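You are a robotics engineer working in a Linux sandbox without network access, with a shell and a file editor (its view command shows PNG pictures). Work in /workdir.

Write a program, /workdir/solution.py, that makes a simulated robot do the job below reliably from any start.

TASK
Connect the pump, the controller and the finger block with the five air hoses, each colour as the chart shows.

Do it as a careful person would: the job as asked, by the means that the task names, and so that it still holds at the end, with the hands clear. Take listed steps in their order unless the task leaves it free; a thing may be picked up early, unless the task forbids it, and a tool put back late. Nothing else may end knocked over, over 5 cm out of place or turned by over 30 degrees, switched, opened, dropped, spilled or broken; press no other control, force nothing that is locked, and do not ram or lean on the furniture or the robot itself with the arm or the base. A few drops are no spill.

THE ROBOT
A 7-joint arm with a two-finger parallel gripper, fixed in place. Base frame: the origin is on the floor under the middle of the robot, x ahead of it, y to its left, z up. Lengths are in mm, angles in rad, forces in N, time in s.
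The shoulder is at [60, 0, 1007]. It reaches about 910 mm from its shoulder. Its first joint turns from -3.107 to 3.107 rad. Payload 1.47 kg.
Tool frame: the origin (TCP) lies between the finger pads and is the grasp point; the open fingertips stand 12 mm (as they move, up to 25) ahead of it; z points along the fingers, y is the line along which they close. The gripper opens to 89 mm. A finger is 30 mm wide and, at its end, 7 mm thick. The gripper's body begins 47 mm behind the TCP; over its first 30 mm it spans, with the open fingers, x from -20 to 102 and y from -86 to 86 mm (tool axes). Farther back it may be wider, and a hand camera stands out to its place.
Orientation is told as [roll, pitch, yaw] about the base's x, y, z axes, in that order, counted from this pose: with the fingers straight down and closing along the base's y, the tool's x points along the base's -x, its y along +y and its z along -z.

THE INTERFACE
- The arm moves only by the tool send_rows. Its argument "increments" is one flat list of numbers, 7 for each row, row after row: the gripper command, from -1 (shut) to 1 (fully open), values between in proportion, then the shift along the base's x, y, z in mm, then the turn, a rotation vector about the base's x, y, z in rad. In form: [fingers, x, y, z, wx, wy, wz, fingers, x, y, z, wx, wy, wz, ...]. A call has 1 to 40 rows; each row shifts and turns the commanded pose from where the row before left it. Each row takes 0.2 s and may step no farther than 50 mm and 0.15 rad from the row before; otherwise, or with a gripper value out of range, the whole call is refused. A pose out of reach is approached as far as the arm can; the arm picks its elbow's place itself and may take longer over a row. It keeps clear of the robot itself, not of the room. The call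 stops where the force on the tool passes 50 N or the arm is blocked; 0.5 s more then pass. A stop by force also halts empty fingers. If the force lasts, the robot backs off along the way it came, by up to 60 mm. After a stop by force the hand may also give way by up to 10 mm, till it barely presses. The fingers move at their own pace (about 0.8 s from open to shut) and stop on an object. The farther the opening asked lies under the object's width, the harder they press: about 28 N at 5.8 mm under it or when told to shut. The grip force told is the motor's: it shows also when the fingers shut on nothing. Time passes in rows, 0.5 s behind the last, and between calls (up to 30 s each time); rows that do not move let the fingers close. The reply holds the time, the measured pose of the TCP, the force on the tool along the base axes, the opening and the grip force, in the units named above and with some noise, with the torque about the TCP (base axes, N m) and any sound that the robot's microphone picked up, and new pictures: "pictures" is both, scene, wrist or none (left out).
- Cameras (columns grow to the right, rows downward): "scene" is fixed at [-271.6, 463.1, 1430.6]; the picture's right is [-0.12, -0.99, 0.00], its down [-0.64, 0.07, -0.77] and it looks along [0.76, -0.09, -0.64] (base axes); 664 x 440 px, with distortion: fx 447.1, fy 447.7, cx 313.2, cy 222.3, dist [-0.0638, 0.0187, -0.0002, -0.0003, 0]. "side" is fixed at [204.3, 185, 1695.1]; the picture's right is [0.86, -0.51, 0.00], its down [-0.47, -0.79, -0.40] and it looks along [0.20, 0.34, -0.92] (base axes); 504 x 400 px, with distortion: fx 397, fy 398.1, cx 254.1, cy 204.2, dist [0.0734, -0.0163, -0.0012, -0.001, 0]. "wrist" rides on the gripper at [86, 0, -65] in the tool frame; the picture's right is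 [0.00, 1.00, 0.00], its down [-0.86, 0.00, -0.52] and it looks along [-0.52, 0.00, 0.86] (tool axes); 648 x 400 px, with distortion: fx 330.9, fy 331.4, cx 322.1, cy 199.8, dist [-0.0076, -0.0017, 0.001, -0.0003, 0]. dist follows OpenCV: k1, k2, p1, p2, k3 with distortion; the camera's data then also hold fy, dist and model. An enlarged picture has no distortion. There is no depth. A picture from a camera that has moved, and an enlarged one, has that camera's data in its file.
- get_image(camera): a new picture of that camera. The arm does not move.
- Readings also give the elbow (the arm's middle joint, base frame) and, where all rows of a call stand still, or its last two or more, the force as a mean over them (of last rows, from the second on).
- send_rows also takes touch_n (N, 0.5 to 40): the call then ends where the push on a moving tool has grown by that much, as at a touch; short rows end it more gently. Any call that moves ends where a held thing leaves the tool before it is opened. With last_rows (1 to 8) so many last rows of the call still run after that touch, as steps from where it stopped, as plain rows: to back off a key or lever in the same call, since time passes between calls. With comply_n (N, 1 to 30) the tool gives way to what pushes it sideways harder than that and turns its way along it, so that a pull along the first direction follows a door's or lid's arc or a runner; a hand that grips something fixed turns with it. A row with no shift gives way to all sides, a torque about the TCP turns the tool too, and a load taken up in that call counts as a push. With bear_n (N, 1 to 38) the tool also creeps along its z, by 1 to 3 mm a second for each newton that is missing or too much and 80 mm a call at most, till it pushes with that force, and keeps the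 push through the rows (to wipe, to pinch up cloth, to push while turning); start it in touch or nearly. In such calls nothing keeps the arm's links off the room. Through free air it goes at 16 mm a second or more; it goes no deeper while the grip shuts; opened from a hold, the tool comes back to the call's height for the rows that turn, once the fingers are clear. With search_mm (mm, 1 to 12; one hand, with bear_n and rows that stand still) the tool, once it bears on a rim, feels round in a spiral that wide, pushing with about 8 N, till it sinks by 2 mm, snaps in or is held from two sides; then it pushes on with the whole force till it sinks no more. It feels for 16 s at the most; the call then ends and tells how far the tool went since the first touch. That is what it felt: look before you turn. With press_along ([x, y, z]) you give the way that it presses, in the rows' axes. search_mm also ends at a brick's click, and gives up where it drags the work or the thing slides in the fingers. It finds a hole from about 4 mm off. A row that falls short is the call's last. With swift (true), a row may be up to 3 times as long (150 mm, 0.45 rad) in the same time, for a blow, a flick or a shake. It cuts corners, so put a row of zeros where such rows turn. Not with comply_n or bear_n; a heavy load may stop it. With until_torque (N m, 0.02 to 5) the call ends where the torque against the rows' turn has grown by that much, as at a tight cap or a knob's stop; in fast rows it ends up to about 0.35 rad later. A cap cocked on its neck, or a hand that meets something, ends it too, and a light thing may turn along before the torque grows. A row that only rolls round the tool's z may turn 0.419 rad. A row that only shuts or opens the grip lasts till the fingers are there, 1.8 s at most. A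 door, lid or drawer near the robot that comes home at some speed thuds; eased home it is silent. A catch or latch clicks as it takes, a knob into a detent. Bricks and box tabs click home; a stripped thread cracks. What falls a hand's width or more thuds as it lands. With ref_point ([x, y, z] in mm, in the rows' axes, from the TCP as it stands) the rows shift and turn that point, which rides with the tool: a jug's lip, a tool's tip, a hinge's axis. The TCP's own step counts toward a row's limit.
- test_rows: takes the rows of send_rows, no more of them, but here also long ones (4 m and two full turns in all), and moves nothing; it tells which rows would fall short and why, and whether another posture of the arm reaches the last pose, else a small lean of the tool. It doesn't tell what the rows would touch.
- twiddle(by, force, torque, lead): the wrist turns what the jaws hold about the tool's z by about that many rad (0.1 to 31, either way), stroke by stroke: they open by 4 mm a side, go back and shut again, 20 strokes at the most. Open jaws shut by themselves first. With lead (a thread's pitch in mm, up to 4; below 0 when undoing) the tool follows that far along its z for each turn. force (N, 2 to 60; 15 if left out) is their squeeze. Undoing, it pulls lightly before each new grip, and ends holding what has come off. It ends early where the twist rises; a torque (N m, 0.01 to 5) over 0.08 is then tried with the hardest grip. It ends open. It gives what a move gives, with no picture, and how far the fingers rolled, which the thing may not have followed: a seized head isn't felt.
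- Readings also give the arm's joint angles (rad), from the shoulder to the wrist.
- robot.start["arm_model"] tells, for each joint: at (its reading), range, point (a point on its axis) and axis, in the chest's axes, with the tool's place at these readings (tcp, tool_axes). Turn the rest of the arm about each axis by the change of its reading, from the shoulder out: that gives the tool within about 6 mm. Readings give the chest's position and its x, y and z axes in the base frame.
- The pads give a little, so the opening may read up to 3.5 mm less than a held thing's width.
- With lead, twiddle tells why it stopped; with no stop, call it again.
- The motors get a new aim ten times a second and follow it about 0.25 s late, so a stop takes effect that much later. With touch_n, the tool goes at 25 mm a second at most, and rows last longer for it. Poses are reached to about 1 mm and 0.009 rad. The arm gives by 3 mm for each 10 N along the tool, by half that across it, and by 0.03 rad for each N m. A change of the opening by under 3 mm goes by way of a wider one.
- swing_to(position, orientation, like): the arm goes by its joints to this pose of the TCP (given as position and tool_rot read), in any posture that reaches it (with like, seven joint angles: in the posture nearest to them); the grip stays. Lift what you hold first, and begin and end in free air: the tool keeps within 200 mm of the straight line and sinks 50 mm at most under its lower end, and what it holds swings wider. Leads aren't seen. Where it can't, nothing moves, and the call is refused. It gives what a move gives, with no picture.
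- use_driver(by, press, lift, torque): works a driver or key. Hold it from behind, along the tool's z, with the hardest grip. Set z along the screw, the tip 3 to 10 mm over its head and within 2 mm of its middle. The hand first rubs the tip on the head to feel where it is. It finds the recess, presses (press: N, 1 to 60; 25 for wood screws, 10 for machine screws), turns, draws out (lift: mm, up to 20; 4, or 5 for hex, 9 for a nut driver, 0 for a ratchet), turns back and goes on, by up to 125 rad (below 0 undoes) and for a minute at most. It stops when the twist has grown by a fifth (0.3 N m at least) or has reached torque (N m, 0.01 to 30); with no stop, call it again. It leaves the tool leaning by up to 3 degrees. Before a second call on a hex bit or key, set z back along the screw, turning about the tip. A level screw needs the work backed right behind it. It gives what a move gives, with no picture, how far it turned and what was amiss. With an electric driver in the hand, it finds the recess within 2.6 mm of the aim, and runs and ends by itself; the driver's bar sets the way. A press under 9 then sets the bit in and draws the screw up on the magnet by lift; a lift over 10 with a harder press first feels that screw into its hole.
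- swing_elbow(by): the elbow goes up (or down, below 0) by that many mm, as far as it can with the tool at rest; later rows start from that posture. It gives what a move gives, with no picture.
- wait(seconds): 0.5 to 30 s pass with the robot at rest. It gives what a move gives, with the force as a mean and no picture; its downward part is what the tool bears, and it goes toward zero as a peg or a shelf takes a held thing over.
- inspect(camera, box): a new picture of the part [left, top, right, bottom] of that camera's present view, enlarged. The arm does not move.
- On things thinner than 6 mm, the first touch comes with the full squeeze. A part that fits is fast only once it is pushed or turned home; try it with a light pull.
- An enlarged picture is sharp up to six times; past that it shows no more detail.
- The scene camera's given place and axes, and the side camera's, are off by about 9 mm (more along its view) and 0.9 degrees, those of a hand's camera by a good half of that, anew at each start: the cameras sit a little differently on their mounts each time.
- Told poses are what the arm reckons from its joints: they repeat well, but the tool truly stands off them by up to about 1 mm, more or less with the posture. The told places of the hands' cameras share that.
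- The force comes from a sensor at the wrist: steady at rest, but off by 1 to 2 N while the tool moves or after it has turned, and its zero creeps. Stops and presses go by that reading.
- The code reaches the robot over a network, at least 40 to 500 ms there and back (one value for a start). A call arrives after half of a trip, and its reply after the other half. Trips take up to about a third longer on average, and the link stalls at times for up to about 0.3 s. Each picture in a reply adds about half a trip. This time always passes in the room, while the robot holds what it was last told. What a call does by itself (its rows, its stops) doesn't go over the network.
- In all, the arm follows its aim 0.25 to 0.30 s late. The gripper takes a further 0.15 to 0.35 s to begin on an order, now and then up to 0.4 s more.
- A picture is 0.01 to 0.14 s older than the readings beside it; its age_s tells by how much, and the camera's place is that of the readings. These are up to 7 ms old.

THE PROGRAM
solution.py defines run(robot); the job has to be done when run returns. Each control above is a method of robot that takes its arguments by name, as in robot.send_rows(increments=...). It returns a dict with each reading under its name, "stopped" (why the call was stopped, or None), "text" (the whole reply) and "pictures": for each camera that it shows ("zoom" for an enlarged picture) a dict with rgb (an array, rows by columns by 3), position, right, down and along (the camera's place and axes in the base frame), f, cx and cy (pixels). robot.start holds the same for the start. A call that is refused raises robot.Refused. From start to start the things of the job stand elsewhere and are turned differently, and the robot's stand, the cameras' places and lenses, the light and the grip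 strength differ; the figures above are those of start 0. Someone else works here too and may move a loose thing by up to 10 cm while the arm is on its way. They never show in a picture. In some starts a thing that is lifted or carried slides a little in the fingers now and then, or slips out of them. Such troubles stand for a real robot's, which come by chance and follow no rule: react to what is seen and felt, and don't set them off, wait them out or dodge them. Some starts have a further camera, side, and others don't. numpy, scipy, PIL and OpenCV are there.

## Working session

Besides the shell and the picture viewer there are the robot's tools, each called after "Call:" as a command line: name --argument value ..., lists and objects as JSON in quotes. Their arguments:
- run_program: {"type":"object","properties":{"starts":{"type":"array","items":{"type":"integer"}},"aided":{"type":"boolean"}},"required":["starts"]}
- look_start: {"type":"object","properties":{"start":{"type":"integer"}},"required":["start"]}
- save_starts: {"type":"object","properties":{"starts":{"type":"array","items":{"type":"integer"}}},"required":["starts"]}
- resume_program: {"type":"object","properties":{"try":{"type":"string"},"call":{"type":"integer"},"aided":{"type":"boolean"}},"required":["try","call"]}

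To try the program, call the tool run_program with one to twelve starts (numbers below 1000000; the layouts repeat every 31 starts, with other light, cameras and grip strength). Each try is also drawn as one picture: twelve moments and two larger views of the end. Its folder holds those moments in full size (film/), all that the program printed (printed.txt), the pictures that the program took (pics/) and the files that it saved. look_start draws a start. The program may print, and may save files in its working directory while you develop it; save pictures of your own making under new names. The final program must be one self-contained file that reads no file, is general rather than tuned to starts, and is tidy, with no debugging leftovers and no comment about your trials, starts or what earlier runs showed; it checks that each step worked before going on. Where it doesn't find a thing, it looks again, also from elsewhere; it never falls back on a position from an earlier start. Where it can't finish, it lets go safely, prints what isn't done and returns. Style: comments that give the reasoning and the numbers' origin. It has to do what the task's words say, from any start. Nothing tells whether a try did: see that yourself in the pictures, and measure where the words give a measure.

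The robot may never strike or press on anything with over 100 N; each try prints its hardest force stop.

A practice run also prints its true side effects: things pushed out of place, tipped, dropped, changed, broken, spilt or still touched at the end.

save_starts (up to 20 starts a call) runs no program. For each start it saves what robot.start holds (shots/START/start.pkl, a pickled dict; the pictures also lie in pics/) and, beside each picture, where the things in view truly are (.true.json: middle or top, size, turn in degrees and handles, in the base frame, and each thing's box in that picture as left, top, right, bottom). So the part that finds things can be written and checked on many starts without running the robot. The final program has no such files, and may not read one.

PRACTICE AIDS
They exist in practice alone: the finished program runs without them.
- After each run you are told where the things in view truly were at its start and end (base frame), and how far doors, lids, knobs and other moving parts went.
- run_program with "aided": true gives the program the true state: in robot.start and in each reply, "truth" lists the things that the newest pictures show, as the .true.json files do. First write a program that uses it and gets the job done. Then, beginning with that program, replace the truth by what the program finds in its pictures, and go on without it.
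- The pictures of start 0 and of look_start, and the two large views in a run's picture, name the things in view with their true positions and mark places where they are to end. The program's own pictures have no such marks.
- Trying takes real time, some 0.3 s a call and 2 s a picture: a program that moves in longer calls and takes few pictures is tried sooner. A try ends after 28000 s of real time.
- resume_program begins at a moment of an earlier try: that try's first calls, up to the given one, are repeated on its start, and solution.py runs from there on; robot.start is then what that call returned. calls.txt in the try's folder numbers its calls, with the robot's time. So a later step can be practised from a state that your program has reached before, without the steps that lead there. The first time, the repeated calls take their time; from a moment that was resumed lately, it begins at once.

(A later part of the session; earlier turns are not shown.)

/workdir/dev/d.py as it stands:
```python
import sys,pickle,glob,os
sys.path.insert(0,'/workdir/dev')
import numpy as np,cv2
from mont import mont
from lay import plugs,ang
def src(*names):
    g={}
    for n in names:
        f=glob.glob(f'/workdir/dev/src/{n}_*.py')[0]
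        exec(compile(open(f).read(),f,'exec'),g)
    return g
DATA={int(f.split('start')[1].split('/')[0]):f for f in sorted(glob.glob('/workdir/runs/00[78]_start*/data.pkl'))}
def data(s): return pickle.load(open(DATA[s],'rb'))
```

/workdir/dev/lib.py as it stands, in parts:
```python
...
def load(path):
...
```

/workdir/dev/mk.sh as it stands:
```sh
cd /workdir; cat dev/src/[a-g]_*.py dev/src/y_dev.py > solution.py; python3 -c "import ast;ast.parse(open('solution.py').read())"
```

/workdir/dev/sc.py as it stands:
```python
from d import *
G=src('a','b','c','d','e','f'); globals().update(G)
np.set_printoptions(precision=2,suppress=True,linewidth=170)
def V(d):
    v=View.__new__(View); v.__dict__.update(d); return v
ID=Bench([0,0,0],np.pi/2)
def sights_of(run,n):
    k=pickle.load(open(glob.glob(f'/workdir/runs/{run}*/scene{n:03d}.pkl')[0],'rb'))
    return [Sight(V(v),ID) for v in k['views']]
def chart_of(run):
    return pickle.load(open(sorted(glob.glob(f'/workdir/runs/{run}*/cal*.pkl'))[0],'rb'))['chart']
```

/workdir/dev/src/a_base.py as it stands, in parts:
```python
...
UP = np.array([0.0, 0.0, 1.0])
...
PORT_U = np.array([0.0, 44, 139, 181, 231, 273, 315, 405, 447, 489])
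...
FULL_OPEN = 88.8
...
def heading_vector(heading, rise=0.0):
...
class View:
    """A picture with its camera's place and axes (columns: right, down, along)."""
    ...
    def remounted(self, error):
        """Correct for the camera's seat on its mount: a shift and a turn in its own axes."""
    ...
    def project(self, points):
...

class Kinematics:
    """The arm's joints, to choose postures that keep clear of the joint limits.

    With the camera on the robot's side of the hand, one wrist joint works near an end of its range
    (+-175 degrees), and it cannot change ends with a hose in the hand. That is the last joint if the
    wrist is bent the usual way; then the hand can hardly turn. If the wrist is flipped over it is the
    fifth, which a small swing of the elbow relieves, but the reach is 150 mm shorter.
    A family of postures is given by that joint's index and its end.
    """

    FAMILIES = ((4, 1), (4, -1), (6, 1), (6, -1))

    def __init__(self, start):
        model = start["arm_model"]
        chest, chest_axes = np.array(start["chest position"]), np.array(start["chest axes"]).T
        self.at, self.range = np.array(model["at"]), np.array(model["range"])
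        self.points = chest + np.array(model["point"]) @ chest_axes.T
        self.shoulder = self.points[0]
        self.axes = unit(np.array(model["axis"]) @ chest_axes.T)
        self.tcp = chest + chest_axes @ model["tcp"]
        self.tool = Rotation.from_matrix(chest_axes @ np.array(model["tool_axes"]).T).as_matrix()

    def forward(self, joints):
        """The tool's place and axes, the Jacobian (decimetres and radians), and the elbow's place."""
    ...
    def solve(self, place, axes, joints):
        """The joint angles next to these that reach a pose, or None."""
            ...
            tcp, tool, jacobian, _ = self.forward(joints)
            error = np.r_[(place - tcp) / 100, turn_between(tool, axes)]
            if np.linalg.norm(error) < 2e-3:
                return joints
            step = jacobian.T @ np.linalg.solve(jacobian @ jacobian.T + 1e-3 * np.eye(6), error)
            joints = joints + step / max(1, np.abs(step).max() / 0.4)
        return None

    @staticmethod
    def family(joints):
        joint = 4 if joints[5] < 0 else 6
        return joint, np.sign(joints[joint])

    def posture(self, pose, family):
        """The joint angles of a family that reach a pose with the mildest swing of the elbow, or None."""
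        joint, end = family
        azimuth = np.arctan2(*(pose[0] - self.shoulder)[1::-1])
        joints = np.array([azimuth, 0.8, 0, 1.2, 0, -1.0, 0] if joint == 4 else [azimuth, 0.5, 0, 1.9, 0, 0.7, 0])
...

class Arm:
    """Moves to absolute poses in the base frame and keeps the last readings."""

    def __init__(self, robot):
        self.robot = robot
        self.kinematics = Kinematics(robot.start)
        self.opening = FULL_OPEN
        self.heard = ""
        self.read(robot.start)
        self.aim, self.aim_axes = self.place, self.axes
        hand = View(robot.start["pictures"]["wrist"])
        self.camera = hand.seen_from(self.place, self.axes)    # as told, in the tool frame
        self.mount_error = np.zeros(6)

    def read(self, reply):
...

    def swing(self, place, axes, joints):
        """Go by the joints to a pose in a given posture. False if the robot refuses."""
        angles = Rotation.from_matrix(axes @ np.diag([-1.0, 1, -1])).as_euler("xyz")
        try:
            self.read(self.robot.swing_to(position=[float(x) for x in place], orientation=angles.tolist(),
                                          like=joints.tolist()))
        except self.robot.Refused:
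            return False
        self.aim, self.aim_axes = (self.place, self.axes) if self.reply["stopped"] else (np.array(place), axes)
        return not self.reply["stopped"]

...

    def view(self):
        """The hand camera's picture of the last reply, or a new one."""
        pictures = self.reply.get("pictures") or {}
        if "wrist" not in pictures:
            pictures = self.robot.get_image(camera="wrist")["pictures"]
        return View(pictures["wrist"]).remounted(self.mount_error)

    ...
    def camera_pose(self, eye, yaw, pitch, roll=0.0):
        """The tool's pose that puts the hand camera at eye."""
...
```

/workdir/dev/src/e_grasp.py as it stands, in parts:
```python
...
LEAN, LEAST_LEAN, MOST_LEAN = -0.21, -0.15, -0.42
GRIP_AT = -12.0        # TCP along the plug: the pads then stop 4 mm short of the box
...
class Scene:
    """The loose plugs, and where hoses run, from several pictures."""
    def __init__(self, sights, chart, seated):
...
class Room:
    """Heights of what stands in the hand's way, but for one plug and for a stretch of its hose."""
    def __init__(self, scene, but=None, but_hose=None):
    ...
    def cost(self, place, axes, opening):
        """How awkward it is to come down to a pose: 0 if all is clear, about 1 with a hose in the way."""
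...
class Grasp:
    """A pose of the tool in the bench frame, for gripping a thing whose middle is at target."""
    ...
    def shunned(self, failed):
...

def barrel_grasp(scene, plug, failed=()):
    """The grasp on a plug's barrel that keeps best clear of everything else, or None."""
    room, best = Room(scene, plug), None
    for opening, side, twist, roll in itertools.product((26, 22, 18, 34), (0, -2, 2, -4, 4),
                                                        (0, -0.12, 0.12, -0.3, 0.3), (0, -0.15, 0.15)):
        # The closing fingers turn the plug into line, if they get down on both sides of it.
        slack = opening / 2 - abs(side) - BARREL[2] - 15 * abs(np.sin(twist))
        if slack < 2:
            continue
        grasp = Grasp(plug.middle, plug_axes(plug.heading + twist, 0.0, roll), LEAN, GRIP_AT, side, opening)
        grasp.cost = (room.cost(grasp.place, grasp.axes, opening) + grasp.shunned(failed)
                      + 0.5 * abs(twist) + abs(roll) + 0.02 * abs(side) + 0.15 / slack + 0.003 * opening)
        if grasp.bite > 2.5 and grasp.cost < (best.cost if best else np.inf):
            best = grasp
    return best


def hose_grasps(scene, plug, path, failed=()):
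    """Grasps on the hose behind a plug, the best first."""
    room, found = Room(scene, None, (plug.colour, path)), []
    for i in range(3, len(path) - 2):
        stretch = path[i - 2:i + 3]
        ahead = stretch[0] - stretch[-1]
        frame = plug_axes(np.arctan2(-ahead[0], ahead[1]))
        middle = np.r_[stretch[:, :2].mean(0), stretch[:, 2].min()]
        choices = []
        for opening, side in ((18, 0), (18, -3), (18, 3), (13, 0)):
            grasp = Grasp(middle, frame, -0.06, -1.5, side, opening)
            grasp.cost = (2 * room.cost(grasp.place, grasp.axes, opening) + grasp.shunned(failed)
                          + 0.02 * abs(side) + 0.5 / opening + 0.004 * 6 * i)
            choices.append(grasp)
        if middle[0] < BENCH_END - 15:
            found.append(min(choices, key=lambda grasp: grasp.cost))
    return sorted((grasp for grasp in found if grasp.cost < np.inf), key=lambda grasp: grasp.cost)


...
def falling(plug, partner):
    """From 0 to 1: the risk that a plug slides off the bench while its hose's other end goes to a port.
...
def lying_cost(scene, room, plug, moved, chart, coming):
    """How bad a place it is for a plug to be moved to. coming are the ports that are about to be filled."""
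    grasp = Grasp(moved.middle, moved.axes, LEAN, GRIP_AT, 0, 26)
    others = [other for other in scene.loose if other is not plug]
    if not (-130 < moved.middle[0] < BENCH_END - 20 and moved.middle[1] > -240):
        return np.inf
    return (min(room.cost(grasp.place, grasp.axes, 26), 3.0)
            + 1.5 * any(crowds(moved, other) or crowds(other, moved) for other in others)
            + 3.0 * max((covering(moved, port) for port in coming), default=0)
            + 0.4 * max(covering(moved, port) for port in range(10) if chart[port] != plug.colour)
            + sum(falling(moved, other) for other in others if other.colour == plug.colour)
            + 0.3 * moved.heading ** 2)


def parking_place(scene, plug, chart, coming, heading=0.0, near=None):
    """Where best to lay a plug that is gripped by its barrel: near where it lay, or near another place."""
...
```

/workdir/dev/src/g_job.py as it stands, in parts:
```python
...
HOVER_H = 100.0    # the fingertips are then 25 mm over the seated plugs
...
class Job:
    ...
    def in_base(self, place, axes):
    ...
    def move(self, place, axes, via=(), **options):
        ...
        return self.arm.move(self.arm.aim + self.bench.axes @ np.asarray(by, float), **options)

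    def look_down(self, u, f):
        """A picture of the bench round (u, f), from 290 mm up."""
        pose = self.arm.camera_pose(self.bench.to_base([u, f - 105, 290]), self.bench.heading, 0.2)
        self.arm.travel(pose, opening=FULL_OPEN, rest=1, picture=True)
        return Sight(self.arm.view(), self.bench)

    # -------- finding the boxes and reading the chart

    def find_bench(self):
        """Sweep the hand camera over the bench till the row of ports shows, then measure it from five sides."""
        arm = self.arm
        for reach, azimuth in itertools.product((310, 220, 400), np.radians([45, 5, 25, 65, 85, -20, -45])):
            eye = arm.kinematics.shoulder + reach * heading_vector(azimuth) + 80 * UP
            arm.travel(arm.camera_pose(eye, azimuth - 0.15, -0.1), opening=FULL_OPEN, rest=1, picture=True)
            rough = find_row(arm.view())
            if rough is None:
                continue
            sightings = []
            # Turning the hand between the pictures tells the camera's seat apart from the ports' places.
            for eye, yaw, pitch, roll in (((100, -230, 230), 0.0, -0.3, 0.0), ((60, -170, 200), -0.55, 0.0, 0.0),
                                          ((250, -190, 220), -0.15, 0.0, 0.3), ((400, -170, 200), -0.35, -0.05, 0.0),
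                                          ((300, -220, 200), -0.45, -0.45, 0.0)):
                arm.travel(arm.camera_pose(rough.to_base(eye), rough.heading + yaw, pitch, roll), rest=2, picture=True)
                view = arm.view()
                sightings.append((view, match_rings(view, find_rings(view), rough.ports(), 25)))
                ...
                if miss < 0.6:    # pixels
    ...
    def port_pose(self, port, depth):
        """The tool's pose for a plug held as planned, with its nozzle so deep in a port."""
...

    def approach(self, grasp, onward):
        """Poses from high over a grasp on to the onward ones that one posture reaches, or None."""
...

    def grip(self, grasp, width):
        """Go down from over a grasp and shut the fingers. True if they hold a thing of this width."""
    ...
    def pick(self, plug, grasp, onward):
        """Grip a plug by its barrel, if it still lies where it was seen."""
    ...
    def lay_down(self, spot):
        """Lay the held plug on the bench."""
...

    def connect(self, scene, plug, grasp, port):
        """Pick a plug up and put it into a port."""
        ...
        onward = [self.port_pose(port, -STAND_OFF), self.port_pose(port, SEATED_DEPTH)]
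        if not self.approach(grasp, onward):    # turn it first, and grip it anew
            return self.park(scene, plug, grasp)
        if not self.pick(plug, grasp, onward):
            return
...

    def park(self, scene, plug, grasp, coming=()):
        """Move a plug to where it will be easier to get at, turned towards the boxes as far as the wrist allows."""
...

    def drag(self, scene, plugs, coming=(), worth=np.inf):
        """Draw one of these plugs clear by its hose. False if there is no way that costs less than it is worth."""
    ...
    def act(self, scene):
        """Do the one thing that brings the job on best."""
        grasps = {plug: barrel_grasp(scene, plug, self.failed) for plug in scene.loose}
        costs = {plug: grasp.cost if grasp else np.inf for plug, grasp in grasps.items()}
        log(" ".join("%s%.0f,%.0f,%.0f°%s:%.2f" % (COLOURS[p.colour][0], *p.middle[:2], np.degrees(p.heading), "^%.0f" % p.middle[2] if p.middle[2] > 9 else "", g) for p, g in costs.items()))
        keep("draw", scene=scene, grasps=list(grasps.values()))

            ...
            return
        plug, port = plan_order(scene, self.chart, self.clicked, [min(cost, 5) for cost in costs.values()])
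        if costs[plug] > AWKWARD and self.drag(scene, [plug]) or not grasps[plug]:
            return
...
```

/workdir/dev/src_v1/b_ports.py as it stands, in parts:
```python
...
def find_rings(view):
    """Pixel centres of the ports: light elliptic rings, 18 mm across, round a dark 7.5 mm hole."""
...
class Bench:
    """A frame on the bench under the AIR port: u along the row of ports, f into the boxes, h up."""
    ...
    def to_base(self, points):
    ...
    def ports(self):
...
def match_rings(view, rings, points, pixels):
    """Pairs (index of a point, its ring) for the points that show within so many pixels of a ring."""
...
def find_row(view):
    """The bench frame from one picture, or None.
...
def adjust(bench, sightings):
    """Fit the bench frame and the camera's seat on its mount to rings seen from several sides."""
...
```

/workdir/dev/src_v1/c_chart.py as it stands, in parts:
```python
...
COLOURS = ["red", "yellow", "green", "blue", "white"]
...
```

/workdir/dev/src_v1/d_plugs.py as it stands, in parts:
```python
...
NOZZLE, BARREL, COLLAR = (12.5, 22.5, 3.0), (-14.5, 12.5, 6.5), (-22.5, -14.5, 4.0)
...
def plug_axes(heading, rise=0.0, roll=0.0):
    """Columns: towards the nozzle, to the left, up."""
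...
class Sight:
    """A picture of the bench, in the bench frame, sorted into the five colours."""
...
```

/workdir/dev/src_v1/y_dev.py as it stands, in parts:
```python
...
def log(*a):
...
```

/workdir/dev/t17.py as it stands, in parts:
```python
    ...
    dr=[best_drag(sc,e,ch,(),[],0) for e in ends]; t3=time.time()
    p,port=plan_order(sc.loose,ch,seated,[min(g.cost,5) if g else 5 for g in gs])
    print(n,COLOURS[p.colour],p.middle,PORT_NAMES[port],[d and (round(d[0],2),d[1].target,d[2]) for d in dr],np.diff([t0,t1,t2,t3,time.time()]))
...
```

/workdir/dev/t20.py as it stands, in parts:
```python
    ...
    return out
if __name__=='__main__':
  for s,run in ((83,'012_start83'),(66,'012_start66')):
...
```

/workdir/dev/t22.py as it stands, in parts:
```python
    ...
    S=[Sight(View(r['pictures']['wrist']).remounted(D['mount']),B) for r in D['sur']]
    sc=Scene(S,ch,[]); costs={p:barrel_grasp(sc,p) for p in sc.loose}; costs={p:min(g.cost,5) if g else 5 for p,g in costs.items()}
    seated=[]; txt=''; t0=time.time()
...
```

```bash
cd /workdir/dev; python3 - <<'E'
p='src/a_base.py'; s=open(p).read()
a=s.index('class Kinematics:'); b=s.index('    def __init__(self, start):\n        model')
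s=s[:a]+'''class Kinematics:
    """The arm's joints, to choose postures that keep clear of the joint limits.

    With the camera on the robot's side of the hand, the last joint works near one of its ends
    (+-175 degrees), and it cannot change ends with a hose in the hand. Swinging the elbow aside,
    as the robot does by itself at a limit, wins up to 45 degrees.
    """

'''+s[b:]
a=s.index('    @staticmethod\n    def family'); b=s.index('class Arm:')
s=s[:a]+'''    def azimuth(self, place):
        return np.arctan2(*(place - self.shoulder)[1::-1])

    def posture(self, pose, end):
        """How far at least the elbow swings aside for a pose with the last joint near one end, and the joint angles."""
        azimuth = self.azimuth(pose[0])
        joints = np.array([azimuth, 0.5, 0, 1.9, 0, 0.7, end * np.pi])
        for _ in range(30):
            joints = self.solve(*pose, joints)
            if joints is None:
                break
            _, _, jacobian, elbow = self.forward(joints)
            aside = abs((elbow - self.shoulder) @ heading_vector(azimuth + np.pi / 2))
            if aside > 255:    # 60 degrees; more wins next to nothing
                break
            if np.minimum(joints - self.range[:, 0], self.range[:, 1] - joints).min() > 0.05:
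                return aside, joints
            swing = np.linalg.svd(jacobian)[2][-1]    # the motion that leaves the tool where it is
            joints = joints - 0.15 * end * np.sign(swing[6]) * swing
        return np.inf, None

    def best_end(self, poses, now):
        """The end from which all the poses are reached most easily, the present one if it does well enough, or None."""
        strain = {end: max(self.posture(pose, end)[0] for pose in poses) + 150 * (end * now[6] < 0) for end in (-1, 1)}
        end = min(strain, key=strain.get)
        return end if strain[end] < np.inf else None


'''+s[b:]
a=s.index('    def swing(self, place, axes, joints):'); b=s.index('    def view(self):')
s=s[:a]+'''    def swing(self, pose, end):
        """Go by the joints to over a pose. The hand spins and sways on the way, so both ends are high up."""
        place = np.r_[pose[0][:2], max(pose[0][2], self.free_height)]
        turned = [Rotation.from_euler("z", end * turn).as_matrix() @ pose[1] for turn in (0, 0.25, 0.5, 0.75)]
        postures = [(*self.kinematics.posture((place, axes), end), axes) for axes in turned]
        _, joints, axes = next((posture for posture in postures if posture[0] < 150), postures[-1])
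        if self.aim[2] < self.free_height - 5:
            self.move(np.r_[self.aim[:2], self.free_height])
        if joints is None or self.place[2] < self.free_height - 20:
            return False
        angles = Rotation.from_matrix(axes @ np.diag([-1.0, 1, -1])).as_euler("xyz")
        try:
            self.read(self.robot.swing_to(position=place.tolist(), orientation=angles.tolist(), like=joints.tolist()))
        except self.robot.Refused:
            return False
        self.aim, self.aim_axes = (self.place, self.axes) if self.reply["stopped"] else (place, axes)
        return not self.reply["stopped"]

    def prepare(self, poses):
        """Take a posture that reaches all these poses, by a swing to the first if need be. False if there is none."""
        end = self.kinematics.best_end(poses, self.joints)
        if end is None:
            return False
        # Close to the robot the first and third joints can wind up against each other.
        wound = abs(self.joints[0] - self.kinematics.azimuth(self.place)) > 1.6
        return (end * self.joints[6] > 0 and not wound) or self.swing(poses[0], end)

    def travel(self, pose, **options):
        """Go through free air to a pose, or as near as the arm gets."""
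        self.prepare([pose])
        self.move(*pose, **options)

'''+s[b:]
s=s.replace('''        self.heard = ""
        self.read(robot.start)''','''        self.heard = ""
        self.free_height = -np.inf    # over this the hand may spin round
        self.read(robot.start)''')
open(p,'w').write(s)

p='src/e_grasp.py'; s=open(p).read()
a=s.index('def barrel_grasp('); b=s.index('def hose_grasps(')
s=s[:a]+'''def barrel_grasps(scene, plug, failed=()):
    """For each twist of the hand against a plug the grasp on its barrel that keeps best clear; the best first."""
    room, found = Room(scene, plug), []
    for twist in (0, -0.12, 0.12, -0.3, 0.3, -0.5, 0.5):
        choices = []
        for opening, side, roll in itertools.product((26, 22, 18, 34, 38), (0, -2, 2, -4, 4), (0, -0.15, 0.15)):
            # The closing fingers turn the plug into line, if they get down on both sides of it.
            slack = opening / 2 - abs(side) - BARREL[2] - 15 * abs(np.sin(twist))
            if 2 <= slack < 10:
                grasp = Grasp(plug.middle, plug_axes(plug.heading + twist, 0.0, roll), LEAN, GRIP_AT, side, opening)
                grasp.cost = (room.cost(grasp.place, grasp.axes, opening) + grasp.shunned(failed)
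                              + 0.5 * abs(twist) + abs(roll) + 0.02 * abs(side) + 0.15 / slack + 0.003 * opening)
                choices += [grasp] * bool(grasp.bite > 2.5 and grasp.cost < np.inf)
        found += sorted(choices, key=lambda grasp: grasp.cost)[:1]
    return sorted(found, key=lambda grasp: grasp.cost)


'''+s[b:]
s=s.replace('''            + sum(falling(moved, other) for other in others if other.colour == plug.colour)
''','''            + sum(falling(moved, other) for other in others if other.colour == plug.colour)
            + sum((plug.middle[0] < other.middle[0]) != (moved.middle[0] < other.middle[0])    # a twisted loop
                  for other in others if other.colour == plug.colour)
''')
open(p,'w').write(s)

p='src/g_job.py'; s=open(p).read()
a=s.index('    def look_down('); b=s.index('    # -------- finding the boxes')
s=s[:a]+'''    def look_down(self, u, f):
        """A picture of the bench round (u, f) from 290 mm up, with the hand turned a little if that saves a swing."""
        arm, end = self.arm, np.sign(self.arm.joints[6])
        poses = [arm.camera_pose(self.bench.to_base([u, f, 290]) - 105 * heading_vector(yaw), yaw, 0.2)
                 for yaw in self.bench.heading + end * np.array([0, 0.15, 0.3, 0.45])]
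        pose = next((pose for pose in poses if arm.kinematics.posture(pose, end)[0] < 140), poses[0])
        arm.travel(pose, opening=FULL_OPEN, rest=1, picture=True)
        return Sight(arm.view(), self.bench)

'''+s[b:]
s=s.replace('''            sightings = []
''','''            arm.free_height, sightings = rough.origin[2] + 200, []    # the soft fingers are 180 mm high
''')
a=s.index('    def approach('); b=s.index('    def grip(')
s=s[:a]+'''    def route(self, grasp, onward):
        """The poses over a grasp, at it and onward, in the base frame."""
        poses = (np.r_[grasp.place[:2], HOVER_H], grasp.axes), (grasp.place, grasp.axes), *onward
        return [self.in_base(*pose) for pose in poses]

    def in_reach(self, grasps, onward):
        """The first of the grasps from which the wrist can turn on to the onward poses, if it is not much worse."""
        return next((grasp for grasp in grasps if grasp.cost < grasps[0].cost + 0.7
                     and self.arm.kinematics.best_end(self.route(grasp, onward), self.arm.joints)), None)

    def hover(self, grasp, onward):
        """Go over a grasp, in a posture that also reaches the onward poses. Gives the view from there, or None."""
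        over = np.r_[grasp.place[:2], HOVER_H]
        if self.arm.prepare(self.route(grasp, onward)) and self.move(
                over, grasp.axes, via=[(over + 40 * UP, grasp.axes)], opening=grasp.opening, rest=2, picture=True):
            return Sight(self.arm.view(), self.bench)
        log("no hover")
        return None

'''+s[b:]
s=s.replace('''    def connect(self, scene, plug, grasp, port):''','''    def connect(self, scene, plug, grasps, port):''')
s=s.replace('''        if not self.approach(grasp, onward):    # turn it first, and grip it anew
            return self.park(scene, plug, grasp)
''','''        grasp = self.in_reach(grasps, onward)
        if not grasp:    # in front of its port its hose will point it the right way
            return self.park(scene, plug, grasps, near=np.array([PORT_U[port], -50, 0]))
''')
a=s.index('    def park('); b=s.index('    def drag(')
s=s[:a]+'''    def park(self, scene, plug, grasps, coming=(), near=None):
        """Move a plug to where it will be easier to get at, turned towards the boxes as far as the wrist allows."""
        for heading in np.array([0, 0.3, 0.6, 1.0]) * plug.heading:
            spot = parking_place(scene, plug, self.chart, coming, heading, near)
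            pose = Grasp(spot.middle, spot.axes, LEAN, GRIP_AT, 0, 22)
            onward = [(pose.place, pose.axes), (np.r_[pose.place[:2], HOVER_H], pose.axes)]
            grasp = self.in_reach(grasps, onward)
            if grasp:
                break
        log("== park %s %.0f ->" % (COLOURS[plug.colour], plug.middle[0]), spot.middle.round(), round(heading, 2))
        self.moves[plug.colour] += 1
        if self.pick(plug, grasp or grasps[0], onward):
            self.lay_down(spot)

'''+s[b:]
s=s.replace('''        grasps = {plug: barrel_grasp(scene, plug, self.failed) for plug in scene.loose}
        costs = {plug: grasp.cost if grasp else np.inf for plug, grasp in grasps.items()}''','''        grasps = {plug: barrel_grasps(scene, plug, self.failed) for plug in scene.loose}
        costs = {plug: found[0].cost if found else np.inf for plug, found in grasps.items()}''')
s=s.replace("grasps=list(grasps.values()))","grasps=[g[0] for g in grasps.values() if g])")
s=s.replace("[min(cost, 5) for cost in costs.values()])","\n                                [min(costs[plug], 5) + 0.3 * max(self.moves[plug.colour] - 1, 0) for plug in scene.loose])")
s=s.replace("self.clicked, \n","self.clicked,\n")
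open(p,'w').write(s)
E
cat > t24.py <<'E'
from sc import *
import time,types
G2=src('a','b','c','d','e','f','g'); G2['log']=print
def job_of(run,start):
    j=G2['Job'].__new__(G2['Job']); c=pickle.load(open(sorted(glob.glob(f'/workdir/runs/{run}*/cal*.pkl'))[0],'rb'))
    j.bench=Bench(c['bench']['origin'],c['bench']['heading']); j.chart=c['chart']
    st=pickle.load(open(f'/workdir/shots/{start}/start.pkl','rb'))
    j.arm=types.SimpleNamespace(kinematics=Kinematics(st),joints=np.array([0,0,0,0,0,0,-2.]))
    return j
if __name__=='__main__':
  j=job_of('014',1)
  for n in (222,240,307,444):
    S=sights_of('014',n); sc=Scene(S,j.chart,range(2,10))
    for p in sc.loose:
        t0=time.time(); gs=barrel_grasps(sc,p); t1=time.time(); port=p.colour
        g=j.in_reach(gs,[j.port_pose(port,-22),j.port_pose(port,10)])
        print(n,p.middle,np.degrees(p.heading).round(),[round(x.cost,2) for x in gs],g and (gs.index(g),g.opening),round(t1-t0,2),round(time.time()-t1,2))
E
python3 t24.py; sed -i 's/barrel_grasp(sc,p)/(barrel_grasps(sc,p)+[None])[0]/' t17.py t22.py; sed -i 's/plan_order(sc.loose,/plan_order(sc,/' t17.py
```

```text
222 [ 89.83 -22.74   6.5 ] 7.0 [np.float64(0.11), np.float64(0.17), np.float64(0.18), np.float64(0.28), np.float64(0.39), np.float64(0.39)] (0, 26) 0.05 0.04
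222 [  -9.06 -126.85    7.14] 77.0 [np.float64(0.1), np.float64(0.17), np.float64(0.17), np.float64(0.28), np.float64(0.29), np.float64(0.43), np.float64(0.43)] (0, 22) 0.05 0.04
240 [ 89.49 -21.28   6.5 ] 7.0 [np.float64(0.18), np.float64(0.19), np.float64(0.21), np.float64(0.31), np.float64(0.48), np.float64(0.51)] (0, 26) 0.05 0.04
240 [ -44.4  -143.53    6.75] 76.0 [np.float64(0.1), np.float64(0.17), np.float64(0.17), np.float64(0.28), np.float64(0.29), np.float64(0.42), np.float64(0.59)] (0, 22) 0.05 0.04
307 [ 89.19 -21.23   6.5 ] 6.0 [np.float64(0.1), np.float64(0.17), np.float64(0.17), np.float64(0.28), np.float64(0.38), np.float64(0.55)] (0, 22) 0.05 0.04
307 [ -54.8  -179.79    6.75] 78.0 [np.float64(0.11), np.float64(0.17), np.float64(0.17), np.float64(0.28), np.float64(0.28), np.float64(0.41), np.float64(0.41)] (0, 22) 0.05 0.03
444 [ 89.13 -19.7    6.5 ] 5.0 [np.float64(0.18), np.float64(0.24), np.float64(0.26), np.float64(0.31), np.float64(0.56), np.float64(0.73)] (0, 26) 0.05 0.04
444 [ -48.71 -172.55    6.7 ] 74.0 [np.float64(0.1), np.float64(0.17), np.float64(0.17), np.float64(0.28), np.float64(0.28), np.float64(0.42), np.float64(0.49)] (0, 22) 0.05 0.03
```

```bash
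cd /workdir; sh dev/mk.sh; cat > dev/lg2.sh <<'E'
# very compact log: only steps and oddities
sh /workdir/dev/lg.sh $1 $2 900 | sed -e 's/ | hov [0-9.]* [0-9.]*//' -e 's/ | held \[[^]]*\] \[[^]]*\] 0.[6-9][0-9] [0-9.]*//g' -e 's/ | touch \[[^ ]* [2-5][^]]*\] \[[^]]*\]//g' -e 's/ | push [0-9.]* \[snap\] [A-Za-z]* | pull [-0-9.]* N, back [-0-9.]*/ OK/' -e 's/ | push [0-9.]* \[\] True//' -e 's/; the commanded pose is now the measured one//' -e 's/down: touched [A-Za-z]* //' -e 's/ | short -*0.[0-9] bite [0-9.]* \[[^]]*\]//' -e 's/out of reach, approached as far as the arm can: //'| awk -v all=$3 '/°/{prev=$0;next} {if ((all || $0 !~ /-> [A-Z0-9]* OK$/) && prev) print prev; prev=""; print}' | cut -c1-260
E
```

```text
(no output)
```

Call:
run_program --starts '[125,95]'

```text
start 125: the program ran to its end; ended at 614 s after 262 calls; force stops 0; side effects: none; picture: runs/015_start125/film.png
truly, at the start (base frame, mm): red air hose middle [159.0, 442.0, 743.0]; red hose plug middle [276.0, 514.0, 746.0], turned -68.0 degrees; red hose plug middle [293.0, 471.0, 746.0], turned -68.0 degrees; yellow air hose middle [53.0, 466.0, 743.0]; yellow hose plug middle [170.0, 538.0, 746.0], turned -68.0 degrees; yellow hose plug middle [187.0, 495.0, 746.0], turned -68.0 degrees; blue air hose middle [427.0, 195.0, 743.0]; blue hose plug middle [531.0, 282.0, 746.0], turned -59.0 degrees; blue hose plug middle [552.0, 254.0, 746.0], turned -60.0 degrees; green air hose middle [293.0, 345.0, 743.0]; green hose plug middle [363.0, 463.0, 746.0], turned -40.0 degrees; green hose plug middle [398.0, 433.0, 746.0], turned -40.0 degrees; white air hose middle [318.0, 254.0, 744.0]; white hose plug middle [404.0, 356.0, 748.0], turned 145.0 degrees; white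 hose plug middle [436.0, 313.0, 746.0], turned 112.0 degrees; hose chart middle [604.0, 591.0, 956.0], turned -50.0 degrees
truly, at the end (base frame, mm): red air hose middle [209.0, 475.0, 762.0]; red hose plug middle [241.0, 625.0, 785.0], turned -45.0 degrees; red hose plug middle [340.0, 528.0, 785.0], turned -45.0 degrees; yellow air hose middle [219.0, 464.0, 763.0]; yellow hose plug middle [272.0, 595.0, 785.0], turned -45.0 degrees; yellow hose plug middle [369.0, 498.0, 784.0], turned -45.0 degrees; blue air hose middle [402.0, 289.0, 768.0]; blue hose plug middle [405.0, 462.0, 785.0], turned -44.0 degrees; blue hose plug middle [557.0, 310.0, 785.0], turned -45.0 degrees; green air hose middle [415.0, 277.0, 767.0]; green hose plug middle [434.0, 432.0, 785.0], turned -45.0 degrees; green hose plug middle [587.0, 280.0, 785.0], turned -45.0 degrees; white air hose middle [405.0, 284.0, 767.0]; white hose plug middle [464.0, 403.0, 785.0], turned 135.0 degrees; white hose plug middle [528.0, 340.0, 785.0], turned 135.0 degrees; hose chart middle [604.0, 591.0, 956.0], turned -50.0 degrees
All ten plugs are in their ports.

start 95: the program ran to its end; ended at 639 s after 218 calls; force stops 0; side effects: none; picture: runs/015_start95/film.png
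truly, at the start (base frame, mm): red air hose middle [234.0, 342.0, 744.0]; red hose plug middle [346.0, 419.0, 746.0], turned -65.0 degrees; red hose plug middle [367.0, 377.0, 746.0], turned -66.0 degrees; yellow air hose middle [169.0, 381.0, 744.0]; yellow hose plug middle [236.0, 502.0, 746.0], turned -39.0 degrees; yellow hose plug middle [270.0, 472.0, 746.0], turned -38.0 degrees; blue air hose middle [526.0, 84.0, 743.0]; blue hose plug middle [591.0, 205.0, 746.0], turned -38.0 degrees; blue hose plug middle [628.0, 176.0, 746.0], turned -38.0 degrees; green air hose middle [336.0, 237.0, 743.0]; green hose plug middle [420.0, 345.0, 746.0], turned -47.0 degrees; green hose plug middle [452.0, 312.0, 746.0], turned -47.0 degrees; white air hose middle [427.0, 180.0, 743.0]; white hose plug middle [496.0, 298.0, 746.0], turned -40.0 degrees; white hose plug middle [531.0, 269.0, 746.0], turned -40.0 degrees; vent riser middle [91.0, 656.0, 775.0], turned -45.0 degrees
truly, at the end (base frame, mm): red air hose middle [234.0, 342.0, 744.0]; red hose plug middle [346.0, 419.0, 747.0], turned -65.0 degrees; red hose plug middle [368.0, 376.0, 746.0], turned -66.0 degrees; yellow air hose middle [169.0, 381.0, 744.0]; yellow hose plug middle [236.0, 502.0, 746.0], turned -39.0 degrees; yellow hose plug middle [270.0, 472.0, 746.0], turned -38.0 degrees; blue air hose middle [505.0, 121.0, 743.0]; blue hose plug middle [567.0, 246.0, 747.0], turned -33.0 degrees; blue hose plug middle [602.0, 216.0, 747.0], turned -38.0 degrees; green air hose middle [378.0, 241.0, 743.0]; green hose plug middle [431.0, 372.0, 747.0], turned -30.0 degrees; green hose plug middle [481.0, 331.0, 747.0], turned -38.0 degrees; white air hose middle [427.0, 180.0, 743.0]; white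 hose plug middle [496.0, 298.0, 746.0], turned -40.0 degrees; white hose plug middle [531.0, 269.0, 746.0], turned -40.0 degrees; hose chart middle [629.0, 543.0, 956.0], turned -53.0 degrees
Not done: no way was found to get the remaining plugs in. Not connected: AIR VAC P V 1 2 3 A B C
```

```bash
cd /workdir; sh dev/lg2.sh 015 125; sh dev/lg.sh 015 95 260 | head -20; grep -c swing runs/015_start125/log.txt; tail -1 runs/015_start125/log.txt
```

```text
[12 27] == white 306 -> 3 OK
[32 76] r147,-84,-23°:0.10 r104,-66,-23°:0.13 g247,-36,5°:0.10 g202,-40,5°:0.11 b448,-49,-14°:0.10 b482,-54,-16°:0.10 w404,-54,-47°:0.10 y12,-125,-23°:0.10 y55,-143,-23°:0.41
[32 76] == white 404 -> A | touch [-0.1 1.1 0.3] [-0. 0.1 0.2] OK
[55 127] r105,-66,-23°:0.13 r147,-84,-23°:0.10 g247,-36,5°:0.10 g201,-40,5°:0.10 b483,-54,-15°:0.13 b448,-50,-15°:0.11 y12,-125,-23°:0.10 y54,-143,-23°:0.40
[55 127] == park green 247 -> [350. -45. 6.] 0.0
[70 168] == green 200 -> 2 OK
[90 215] == blue 448 -> 1 OK
[109 262] == blue 481 -> B OK
[128 305] r147,-84,-23°:0.11 r105,-66,-23°:0.11 g374,-48,-11°:0.10 y12,-125,-23°:0.10 y54,-143,-23°:0.38
[128 305] == green 374 -> C | short -1.0 bite 7.0 [0.6 -0.9 -1. ] OK
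[148 350] r146,-84,-23°:0.11 r104,-66,-23°:0.11 y12,-125,-23°:0.10 y54,-143,-23°:0.42
[148 350] == park yellow 54 -> [80. -168. 6.] -0.0
[165 394] == yellow 12 -> VAC OK
[183 435] r104,-66,-27°:0.14 r147,-84,-23°:inf y123,-114,-29°:0.49
[183 435] == yellow 123 -> V | held [6.3 -0.24 7.37] [-0. -0.319 0.007] 0.42 0.22 | slid 0.1090024249126651 7.850861523812018
[202 488] == yellow 195 -> V OK
[221 530] == red 145 -> P OK
[240 571] r107,-21,-13°:0.23
[240 571] == red 107 -> AIR OK | end

[14 32] r165,-100,-21°:0.14 r121,-84,-20°:0.11 g225,-85,-3°:0.10 g271,-87,-3°:0.10 b490,-62,5°:0.11 b445,-66,6°:0.10 w311,-67,6°:0.11 w357,-63,5°:0.10 y-16,-102,6°:0.11 y30,-102,5°:0.11
[14 32] == white 357 -> A | hov 0.54 0.41
[22 57] r165,-100,-21°:0.15 r120,-84,-20°:0.13 g225,-85,-3°:0.15 g271,-88,-3°:0.13 b491,-61,6°:0.10 b446,-66,5°:0.10 w357,-64,5°:0.47 w311,-66,5°:0.10 y29,-101,7°:0.15 y-16,-103,7°:0.15
[22 57] == white 311 -> 3 | hov 0.42 0.38
[30 83] r121,-84,-20°:0.11 r165,-100,-21°:0.10 g271,-87,-3°:0.14 g225,-85,-3°:0.11 b447,-65,6°:0.10 b492,-61,6°:0.14 w358,-63,5°:0.46 w312,-66,6°:0.44 y-16,-102,6°:0.10 y30,-100,6°:0.10
[30 83] == park red 165 -> [140. -125. 6.] -0.0 | hov 0.60 0.65 | down: touched True short 4.9 bite 5.8 [-0.6 0.5 4.9]
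[40 116] r120,-84,-20°:0.11 r166,-100,-21°:0.46 g271,-87,-3°:0.10 g225,-84,-3°:0.10 b446,-66,5°:0.10 b492,-61,5°:0.10 w357,-62,5°:0.46 w311,-66,6°:0.48 y29,-100,6°:0.10 y-17,-102,7°:0.10
[40 116] == park red 166 -> [140. -125. 6.] -0.0 | hov 0.52 0.65 | down: touched True short 4.9 bite 5.5 [-1. 0.9 4.9]
[50 148] r166,-100,-21°:0.63 r120,-84,-19°:0.11 g225,-84,-3°:0.13 g271,-87,-3°:0.11 b446,-65,5°:0.11 b492,-61,4°:0.10 w357,-63,6°:0.47 w312,-66,5°:0.45 y29,-101,7°:0.14 y-17,-102,7°:0.16
[50 148] == park blue 446 -> [410. -65. 6.] 0.0 | hov 0.57 0.66 | down: touched True short 4.4 bite 6.3 [0.3 0.3 4.4]
[66 196] r166,-103,-21°:0.67 r120,-86,-20°:0.10 g225,-87,-2°:0.10 g271,-89,-3°:0.11 b492,-61,-6°:0.11 b416,-66,-1°:0.18 w357,-64,6°:0.46 w311,-67,5°:0.46 y-15,-105,6°:0.13 y30,-103,7°:0.10
[66 196] == blue 492 -> B | hov 0.64 0.62 | held [-0.21 -2.47 0.44] [0. -0.088 -0.007] 0.37 0.67 | slid -0.12219587798243814 4.504897307500546
[83 244] r166,-105,-22°:0.55 r121,-89,-20°:0.16 g224,-89,-2°:0.14 g270,-92,-3°:0.14 b413,-80,4°:0.20 b455,-86,0°:0.13 w310,-71,6°:0.37 w356,-67,5°:0.37 y-15,-106,6°:0.13 y30,-104,6°:0.11
[83 244] == blue 455 -> B | hov 0.50 0.63 | held [6.62 -1.62 -11.86] [0. 0.408 -0.036] 0.31 0.57 | slid -0.6179384581138786 10.154600566703412 | in ports MISSING 1
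[100 291] r166,-106,-21°:0.58 g226,-91,-3°:0.13 g271,-92,-3°:0.16 b403,-61,12°:0.19 b454,-58,5°:0.20 w311,-71,6°:0.36 w357,-69,5°:0.31 y31,-106,7°:0.14 y-14,-108,6°:0.13
[100 291] == blue 454 -> B | hov 0.30 0.63
[108 318] r166,-104,-22°:0.65 r121,-88,-20°:0.13 g271,-91,-3°:0.14 g225,-89,-3°:0.10 b405,-59,12°:0.18 b455,-56,6°:0.47 w311,-70,6°:0.42 w357,-66,6°:0.42 y-15,-106,6°:0.15 y31,-104,6°:0.13
[108 318] == green 271 -> 2 | hov 0.52 0.55 | held [5.55 -1.11 -13.52] [-0. 0.387 -0.06 ] 0.30 0.59 | slid -0.596093524491137 9.130884989714861
[125 365] r166,-105,-22°:0.55 r121,-89,-21°:0.20 g214,-64,15°:0.11 g276,-57,5°:0.17 b404,-60,12°:0.15 b454,-57,6°:0.46 w311,-71,5°:0.33 w356,-67,5°:0.37 y31,-105,6°:0.14 y-15,-107,5°:0.16
5
[262 614 910] end
```

```bash
cd /workdir; python3 - <<'E'
import re,ast,pickle,glob,numpy as np
np.set_printoptions(precision=4,suppress=True)
for l in open('runs/015_start95/replies.txt').readlines()[0:22]:
    n,name,rows=l.split()[:3]
    v=ast.literal_eval(l[l.index('} [')+2:])
    if v[1]: print(n,name,rows,v[0],[round(x,1) for x in v[1]],[round(x,3) for x in v[2]],[round(x,2) for x in v[5]],v[3] if v[7] else '',v[6] or '',(v[7] or '')[:50])
for f in sorted(glob.glob('runs/01*/cal*.pkl')):
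    c=pickle.load(open(f,'rb')); print(f,c['bench']['origin'],round(c['bench']['heading'],4),c['mount'])
E
ls runs/015_start95/pics | head -12
```

```text
1 send_rows 7 2.0 [353.4, 274.8, 1031.3] [-0.004, -0.098, 0.636] [1.04, -0.35, -0.24, 2.22, -0.11, 1.17, -2.93]   
2 send_rows 6 4.1 [304.9, 403.5, 924.3] [-0.002, -0.295, 0.785] [1.13, -0.11, -0.08, 2.39, -0.16, 0.58, -2.76]   
3 send_rows 7 6.2 [331.9, 422.1, 866.1] [-0.004, -0.002, 0.237] [1.09, 0.23, -0.09, 2.06, 0.02, 0.85, -2.4]   
4 send_rows 6 9.8 [426.4, 320.6, 889.0] [0.298, 0.0, 0.635] [-0.69, 1.07, 1.59, 2.05, -0.86, 1.18, -2.53]   
5 send_rows 7 11.9 [570.0, 199.8, 870.5] [-0.003, -0.051, 0.436] [-0.71, 0.96, 1.42, 1.84, -1.03, 1.25, -2.57]   
6 send_rows 5 13.6 [482.7, 232.8, 910.6] [-0.001, -0.45, 0.341] [-1.13, 0.79, 1.76, 2.4, -1.33, 0.87, -2.05]   
7 send_rows 1 14.7 [481.8, 232.5, 930.8] [-0.002, -0.45, 0.339] [-1.16, 0.8, 1.82, 2.38, -1.27, 0.91, -2.09]   
8 swing_to 0 18.4 [448.7, 260.6, 1095.6] [0.002, -0.897, 0.696] [0.97, -0.6, -0.42, 2.6, -0.4, 0.21, -2.98]   
9 send_rows 2 19.5 [448.8, 260.7, 1095.5] [0.0, -0.897, 0.696] [0.97, -0.6, -0.42, 2.6, -0.4, 0.22, -2.98]   
10 send_rows 9 22.3 [573.4, 130.5, 946.5] [-0.002, 0.201, 0.496] [2.53, -0.74, -1.9, 1.54, -0.67, 1.57, -2.94]   
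11 swing_to 0 27.0 [460.1, 238.8, 947.4] [-0.002, 0.197, 0.798] [-0.59, 0.51, 1.37, 1.85, -0.51, 1.42, -3.0]   
12 send_rows 2 28.0 [460.1, 238.9, 947.3] [-0.002, 0.199, 0.798] [-0.59, 0.51, 1.36, 1.85, -0.51, 1.42, -3.0]   
13 send_rows 5 29.8 [340.3, 355.6, 946.6] [-0.002, 0.197, 0.798] [-0.34, 0.52, 1.44, 1.91, -0.45, 1.39, -2.67]   
14 send_rows 5 31.7 [222.3, 472.7, 946.6] [0.002, 0.2, 0.794] [0.2, 0.61, 1.27, 1.72, -0.46, 1.41, -2.36]   
15 send_rows 12 45.3 [525.7, 255.5, 836.7] [0.0, -0.204, 0.883] [-0.65, 0.69, 1.21, 2.1, -0.87, 0.75, -2.96]   
16 send_rows 2 46.5 [525.6, 256.0, 863.4] [0.0, -0.204, 0.883] [-0.7, 0.67, 1.29, 2.09, -0.82, 0.8, -3.0]   
17 send_rows 6 48.5 [571.8, 64.7, 947.0] [-0.002, 0.201, 0.342] [-0.77, 0.66, 1.22, 1.61, -0.6, 1.52, -2.94]   
18 send_rows 4 50.1 [481.9, 148.6, 946.7] [-0.005, 0.199, 0.641] [-0.92, 0.66, 1.57, 1.92, -0.65, 1.49, -2.92]   
19 send_rows 4 51.7 [390.6, 237.6, 946.8] [0.002, 0.201, 0.794] [-0.85, 0.62, 1.73, 2.07, -0.58, 1.45, -2.81]   
20 send_rows 4 53.3 [297.2, 329.9, 946.8] [0.002, 0.201, 0.792] [-0.6, 0.53, 1.72, 2.09, -0.45, 1.37, -2.6]   
21 send_rows 4 55.0 [202.8, 421.9, 946.7] [-0.003, 0.199, 0.793] [-0.1, 0.47, 1.49, 1.96, -0.37, 1.33, -2.39]   
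22 send_rows 4 56.8 [108.2, 513.9, 946.6] [0.0, 0.199, 0.792] [0.47, 0.62, 1.22, 1.68, -0.44, 1.39, -2.15]   
runs/010_start58/cal011.pkl [391.4585 563.6185 739.7931] 0.7843 [ 2.5484 -5.7001 -5.8625 -0.0016 -0.0014 -0.0032]
runs/011_start58/cal000.pkl [391.4585 563.6185 739.7931] 0.7843 [ 2.5484 -5.7001 -5.8625 -0.0016 -0.0014 -0.0032]
runs/012_start66/cal010.pkl [285.5515 599.6631 739.744 ] 0.7864 [-0.7589 -4.4863 -0.6545 -0.0082  0.0021 -0.0036]
runs/012_start83/cal012.pkl [574.6334 223.0027 740.4062] 0.0004 [ 8.8846  0.4592  3.6556 -0.0058 -0.     -0.0129]
runs/014_start94/cal008.pkl [250.196  634.8589 739.3823] 0.7856 [ 1.1458 -3.1    -7.7421 -0.001  -0.0061 -0.0103]
runs/015_start125/cal007.pkl [250.5545 634.933  740.6513] 0.7844 [-1.6705 -2.1175  1.1619  0.0061  0.0013 -0.0014]
runs/015_start95/cal009.pkl [322.5082 559.7594 737.5248] 0.7949 [-6.536   1.288  -8.3401  0.0092  0.0065 -0.0067]
000_scene.json
000_scene.png
000_side.json
000_side.png
000_wrist.json
000_wrist.png
001_wrist.json
001_wrist.png
002_wrist.json
002_wrist.png
003_wrist.json
003_wrist.png
```

```bash
cd /workdir/dev; cat > t25.py <<'E'
from sc import *
import json
np.set_printoptions(precision=3,suppress=True,linewidth=170)
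def pic(run,i,cam='wrist'):
    f=glob.glob(f'/workdir/runs/{run}/pics/{i:03d}_{cam}.json')[0]; d=json.load(open(f)); d['rgb']=cv2.imread(f[:-4]+'png')[...,::-1].copy(); return d
if __name__=='__main__':
  for run in sys.argv[1:]:
    P=[pic(run,i) for i in range(1,7)]; Vs=[View(p) for p in P]; rough=find_row(Vs[0]); print(run,rough.origin,rough.heading,[p.get('age_s') for p in P])
    sg=[(v,match_rings(v,find_rings(v),rough.ports(),25)) for v in Vs[1:]]
    b,m,miss=adjust(rough,sg); print(b.origin,b.heading,m,miss)
    for v,pairs in sg: print('  ',len(find_rings(v)),[i for i,_ in pairs],np.array([v.remounted(m).project(b.ports()[i])-r for i,r in pairs]).round(1).T.tolist())
E
python3 t25.py 015_start95 015_start125; cat /workdir/runs/015_start95/pics/002_wrist.json
```

```text
{"position": [232.5, 331.2, 961.1], "right": [-0.706, 0.7082, -0.0013], "down": [0.4734, 0.4734, 0.7428], "along": [0.5266, 0.5238, -0.6695], "f": 330.9, "cx": 322.1, "cy": 199.8, "fy": 331.4, "dist": [-0.0076, -0.0017, 0.001, -0.0003, 0], "model": "radial", "age_s": 0.111}Traceback (most recent call last):
  File "/workdir/dev/t25.py", line 8, in <module>
    P=[pic(run,i) for i in range(1,7)]; Vs=[View(p) for p in P]; rough=find_row(Vs[0]); print(run,rough.origin,rough.heading,[p.get('age_s') for p in P])
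       ~~~^^^^^^^
  File "/workdir/dev/t25.py", line 5, in pic
    f=glob.glob(f'/workdir/runs/{run}/pics/{i:03d}_{cam}.json')[0]; d=json.load(open(f)); d['rgb']=cv2.imread(f[:-4]+'png')[...,::-1].copy(); return d
      ~~~~~~~~~~~~~~~~~~~~~~~~~~~~~~~~~~~~~~~~~~~~~~~~~~~~~~~~~^^^
IndexError: list index out of range
```

```bash
cd /workdir/dev; ls ../runs/015_start95/pics | grep png | head -12 | tr '\n' ' '; python3 - <<'E'
s=open('t25.py').read()
s=s.replace("""f=glob.glob(f'/workdir/runs/{run}/pics/{i:03d}_{cam}.json')[0]""","""f=sorted(glob.glob(f'/workdir/runs/{run}/pics/*_{cam}.json'))[i]""")
open('t25.py','w').write(s)
E
python3 t25.py 015_start95 015_start125
```

```text
000_scene.png 000_side.png 000_wrist.png 001_wrist.png 002_wrist.png 003_wrist.png 005_wrist.png 006_wrist.png 008_wrist.png 012_wrist.png 013_wrist.png 016_wrist.png 015_start95 [325.587 563.93  730.794] 0.7869571368115988 [0.106, 0.111, 0.116, 0.121, 0.126, 0.122]
[322.508 559.759 737.525] 0.7948790414388205 [-6.536  1.288 -8.34   0.009  0.006 -0.007] 0.40093087648874925
   7 [0, 1, 2, 3, 4, 5, 6] [[-0.5, -0.6, -0.9, -0.7, -0.5, -0.4, -0.1], [0.4, 0.3, 0.3, 0.2, 0.2, -0.1, -0.1]]
   6 [0, 1, 2, 3, 4, 5] [[-3.2, -2.5, -1.0, -0.4, -0.2, -0.2], [3.3, 3.5, 3.7, 3.7, 4.1, 4.4]]
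   7 [0, 1, 2, 3, 4, 5, 7] [[0.5, 0.1, -0.2, -0.2, -0.1, 0.0, 2.0], [-0.3, -0.3, -0.3, -0.3, -0.5, -0.6, -1.7]]
   6 [5, 6, 7, 8, 9] [[-1.0, 0.2, 2.1, 3.1, 3.9], [-0.3, -0.3, -0.2, -0.3, -0.2]]
   7 [4, 5, 6, 7, 8, 9] [[0.6, 0.9, 1.4, 2.7, 3.1, 3.5], [-0.2, -0.1, -0.2, -0.1, -0.1, 0.0]]
015_start125 [252.582 637.883 744.236] 0.7832200620312854 [0.024, 0.04, 0.043, 0.026, 0.042, 0.04]
[250.554 634.933 740.651] 0.7844179073361183 [-1.671 -2.118  1.162  0.006  0.001 -0.001] 0.13702314911238034
   7 [0, 1, 2, 3, 4, 5, 6] [[0.2, 0.1, -0.1, -0.2, 0.2, -0.3, -0.3], [0.2, 0.2, 0.1, 0.1, -0.0, 0.1, 0.2]]
   6 [0, 1, 2, 3, 4, 5] [[-0.1, -0.2, -0.2, 0.1, 0.2, -0.0], [-0.0, 0.0, -0.1, -0.2, -0.3, 0.1]]
   7 [0, 1, 2, 3, 4, 5, 7] [[0.2, 0.2, 0.2, 0.2, 0.1, 0.1, -0.1], [0.1, 0.1, 0.1, 0.1, -0.0, -0.0, -0.1]]
   6 [5, 6, 7, 8, 9] [[-0.4, 0.1, -0.1, 0.0, -0.1], [0.1, 0.2, 0.2, 0.0, 0.1]]
   6 [4, 5, 6, 7, 8, 9] [[-0.0, -0.2, -0.1, 0.1, 0.1, 0.1], [-0.3, -0.2, -0.3, -0.2, -0.2, -0.1]]
```

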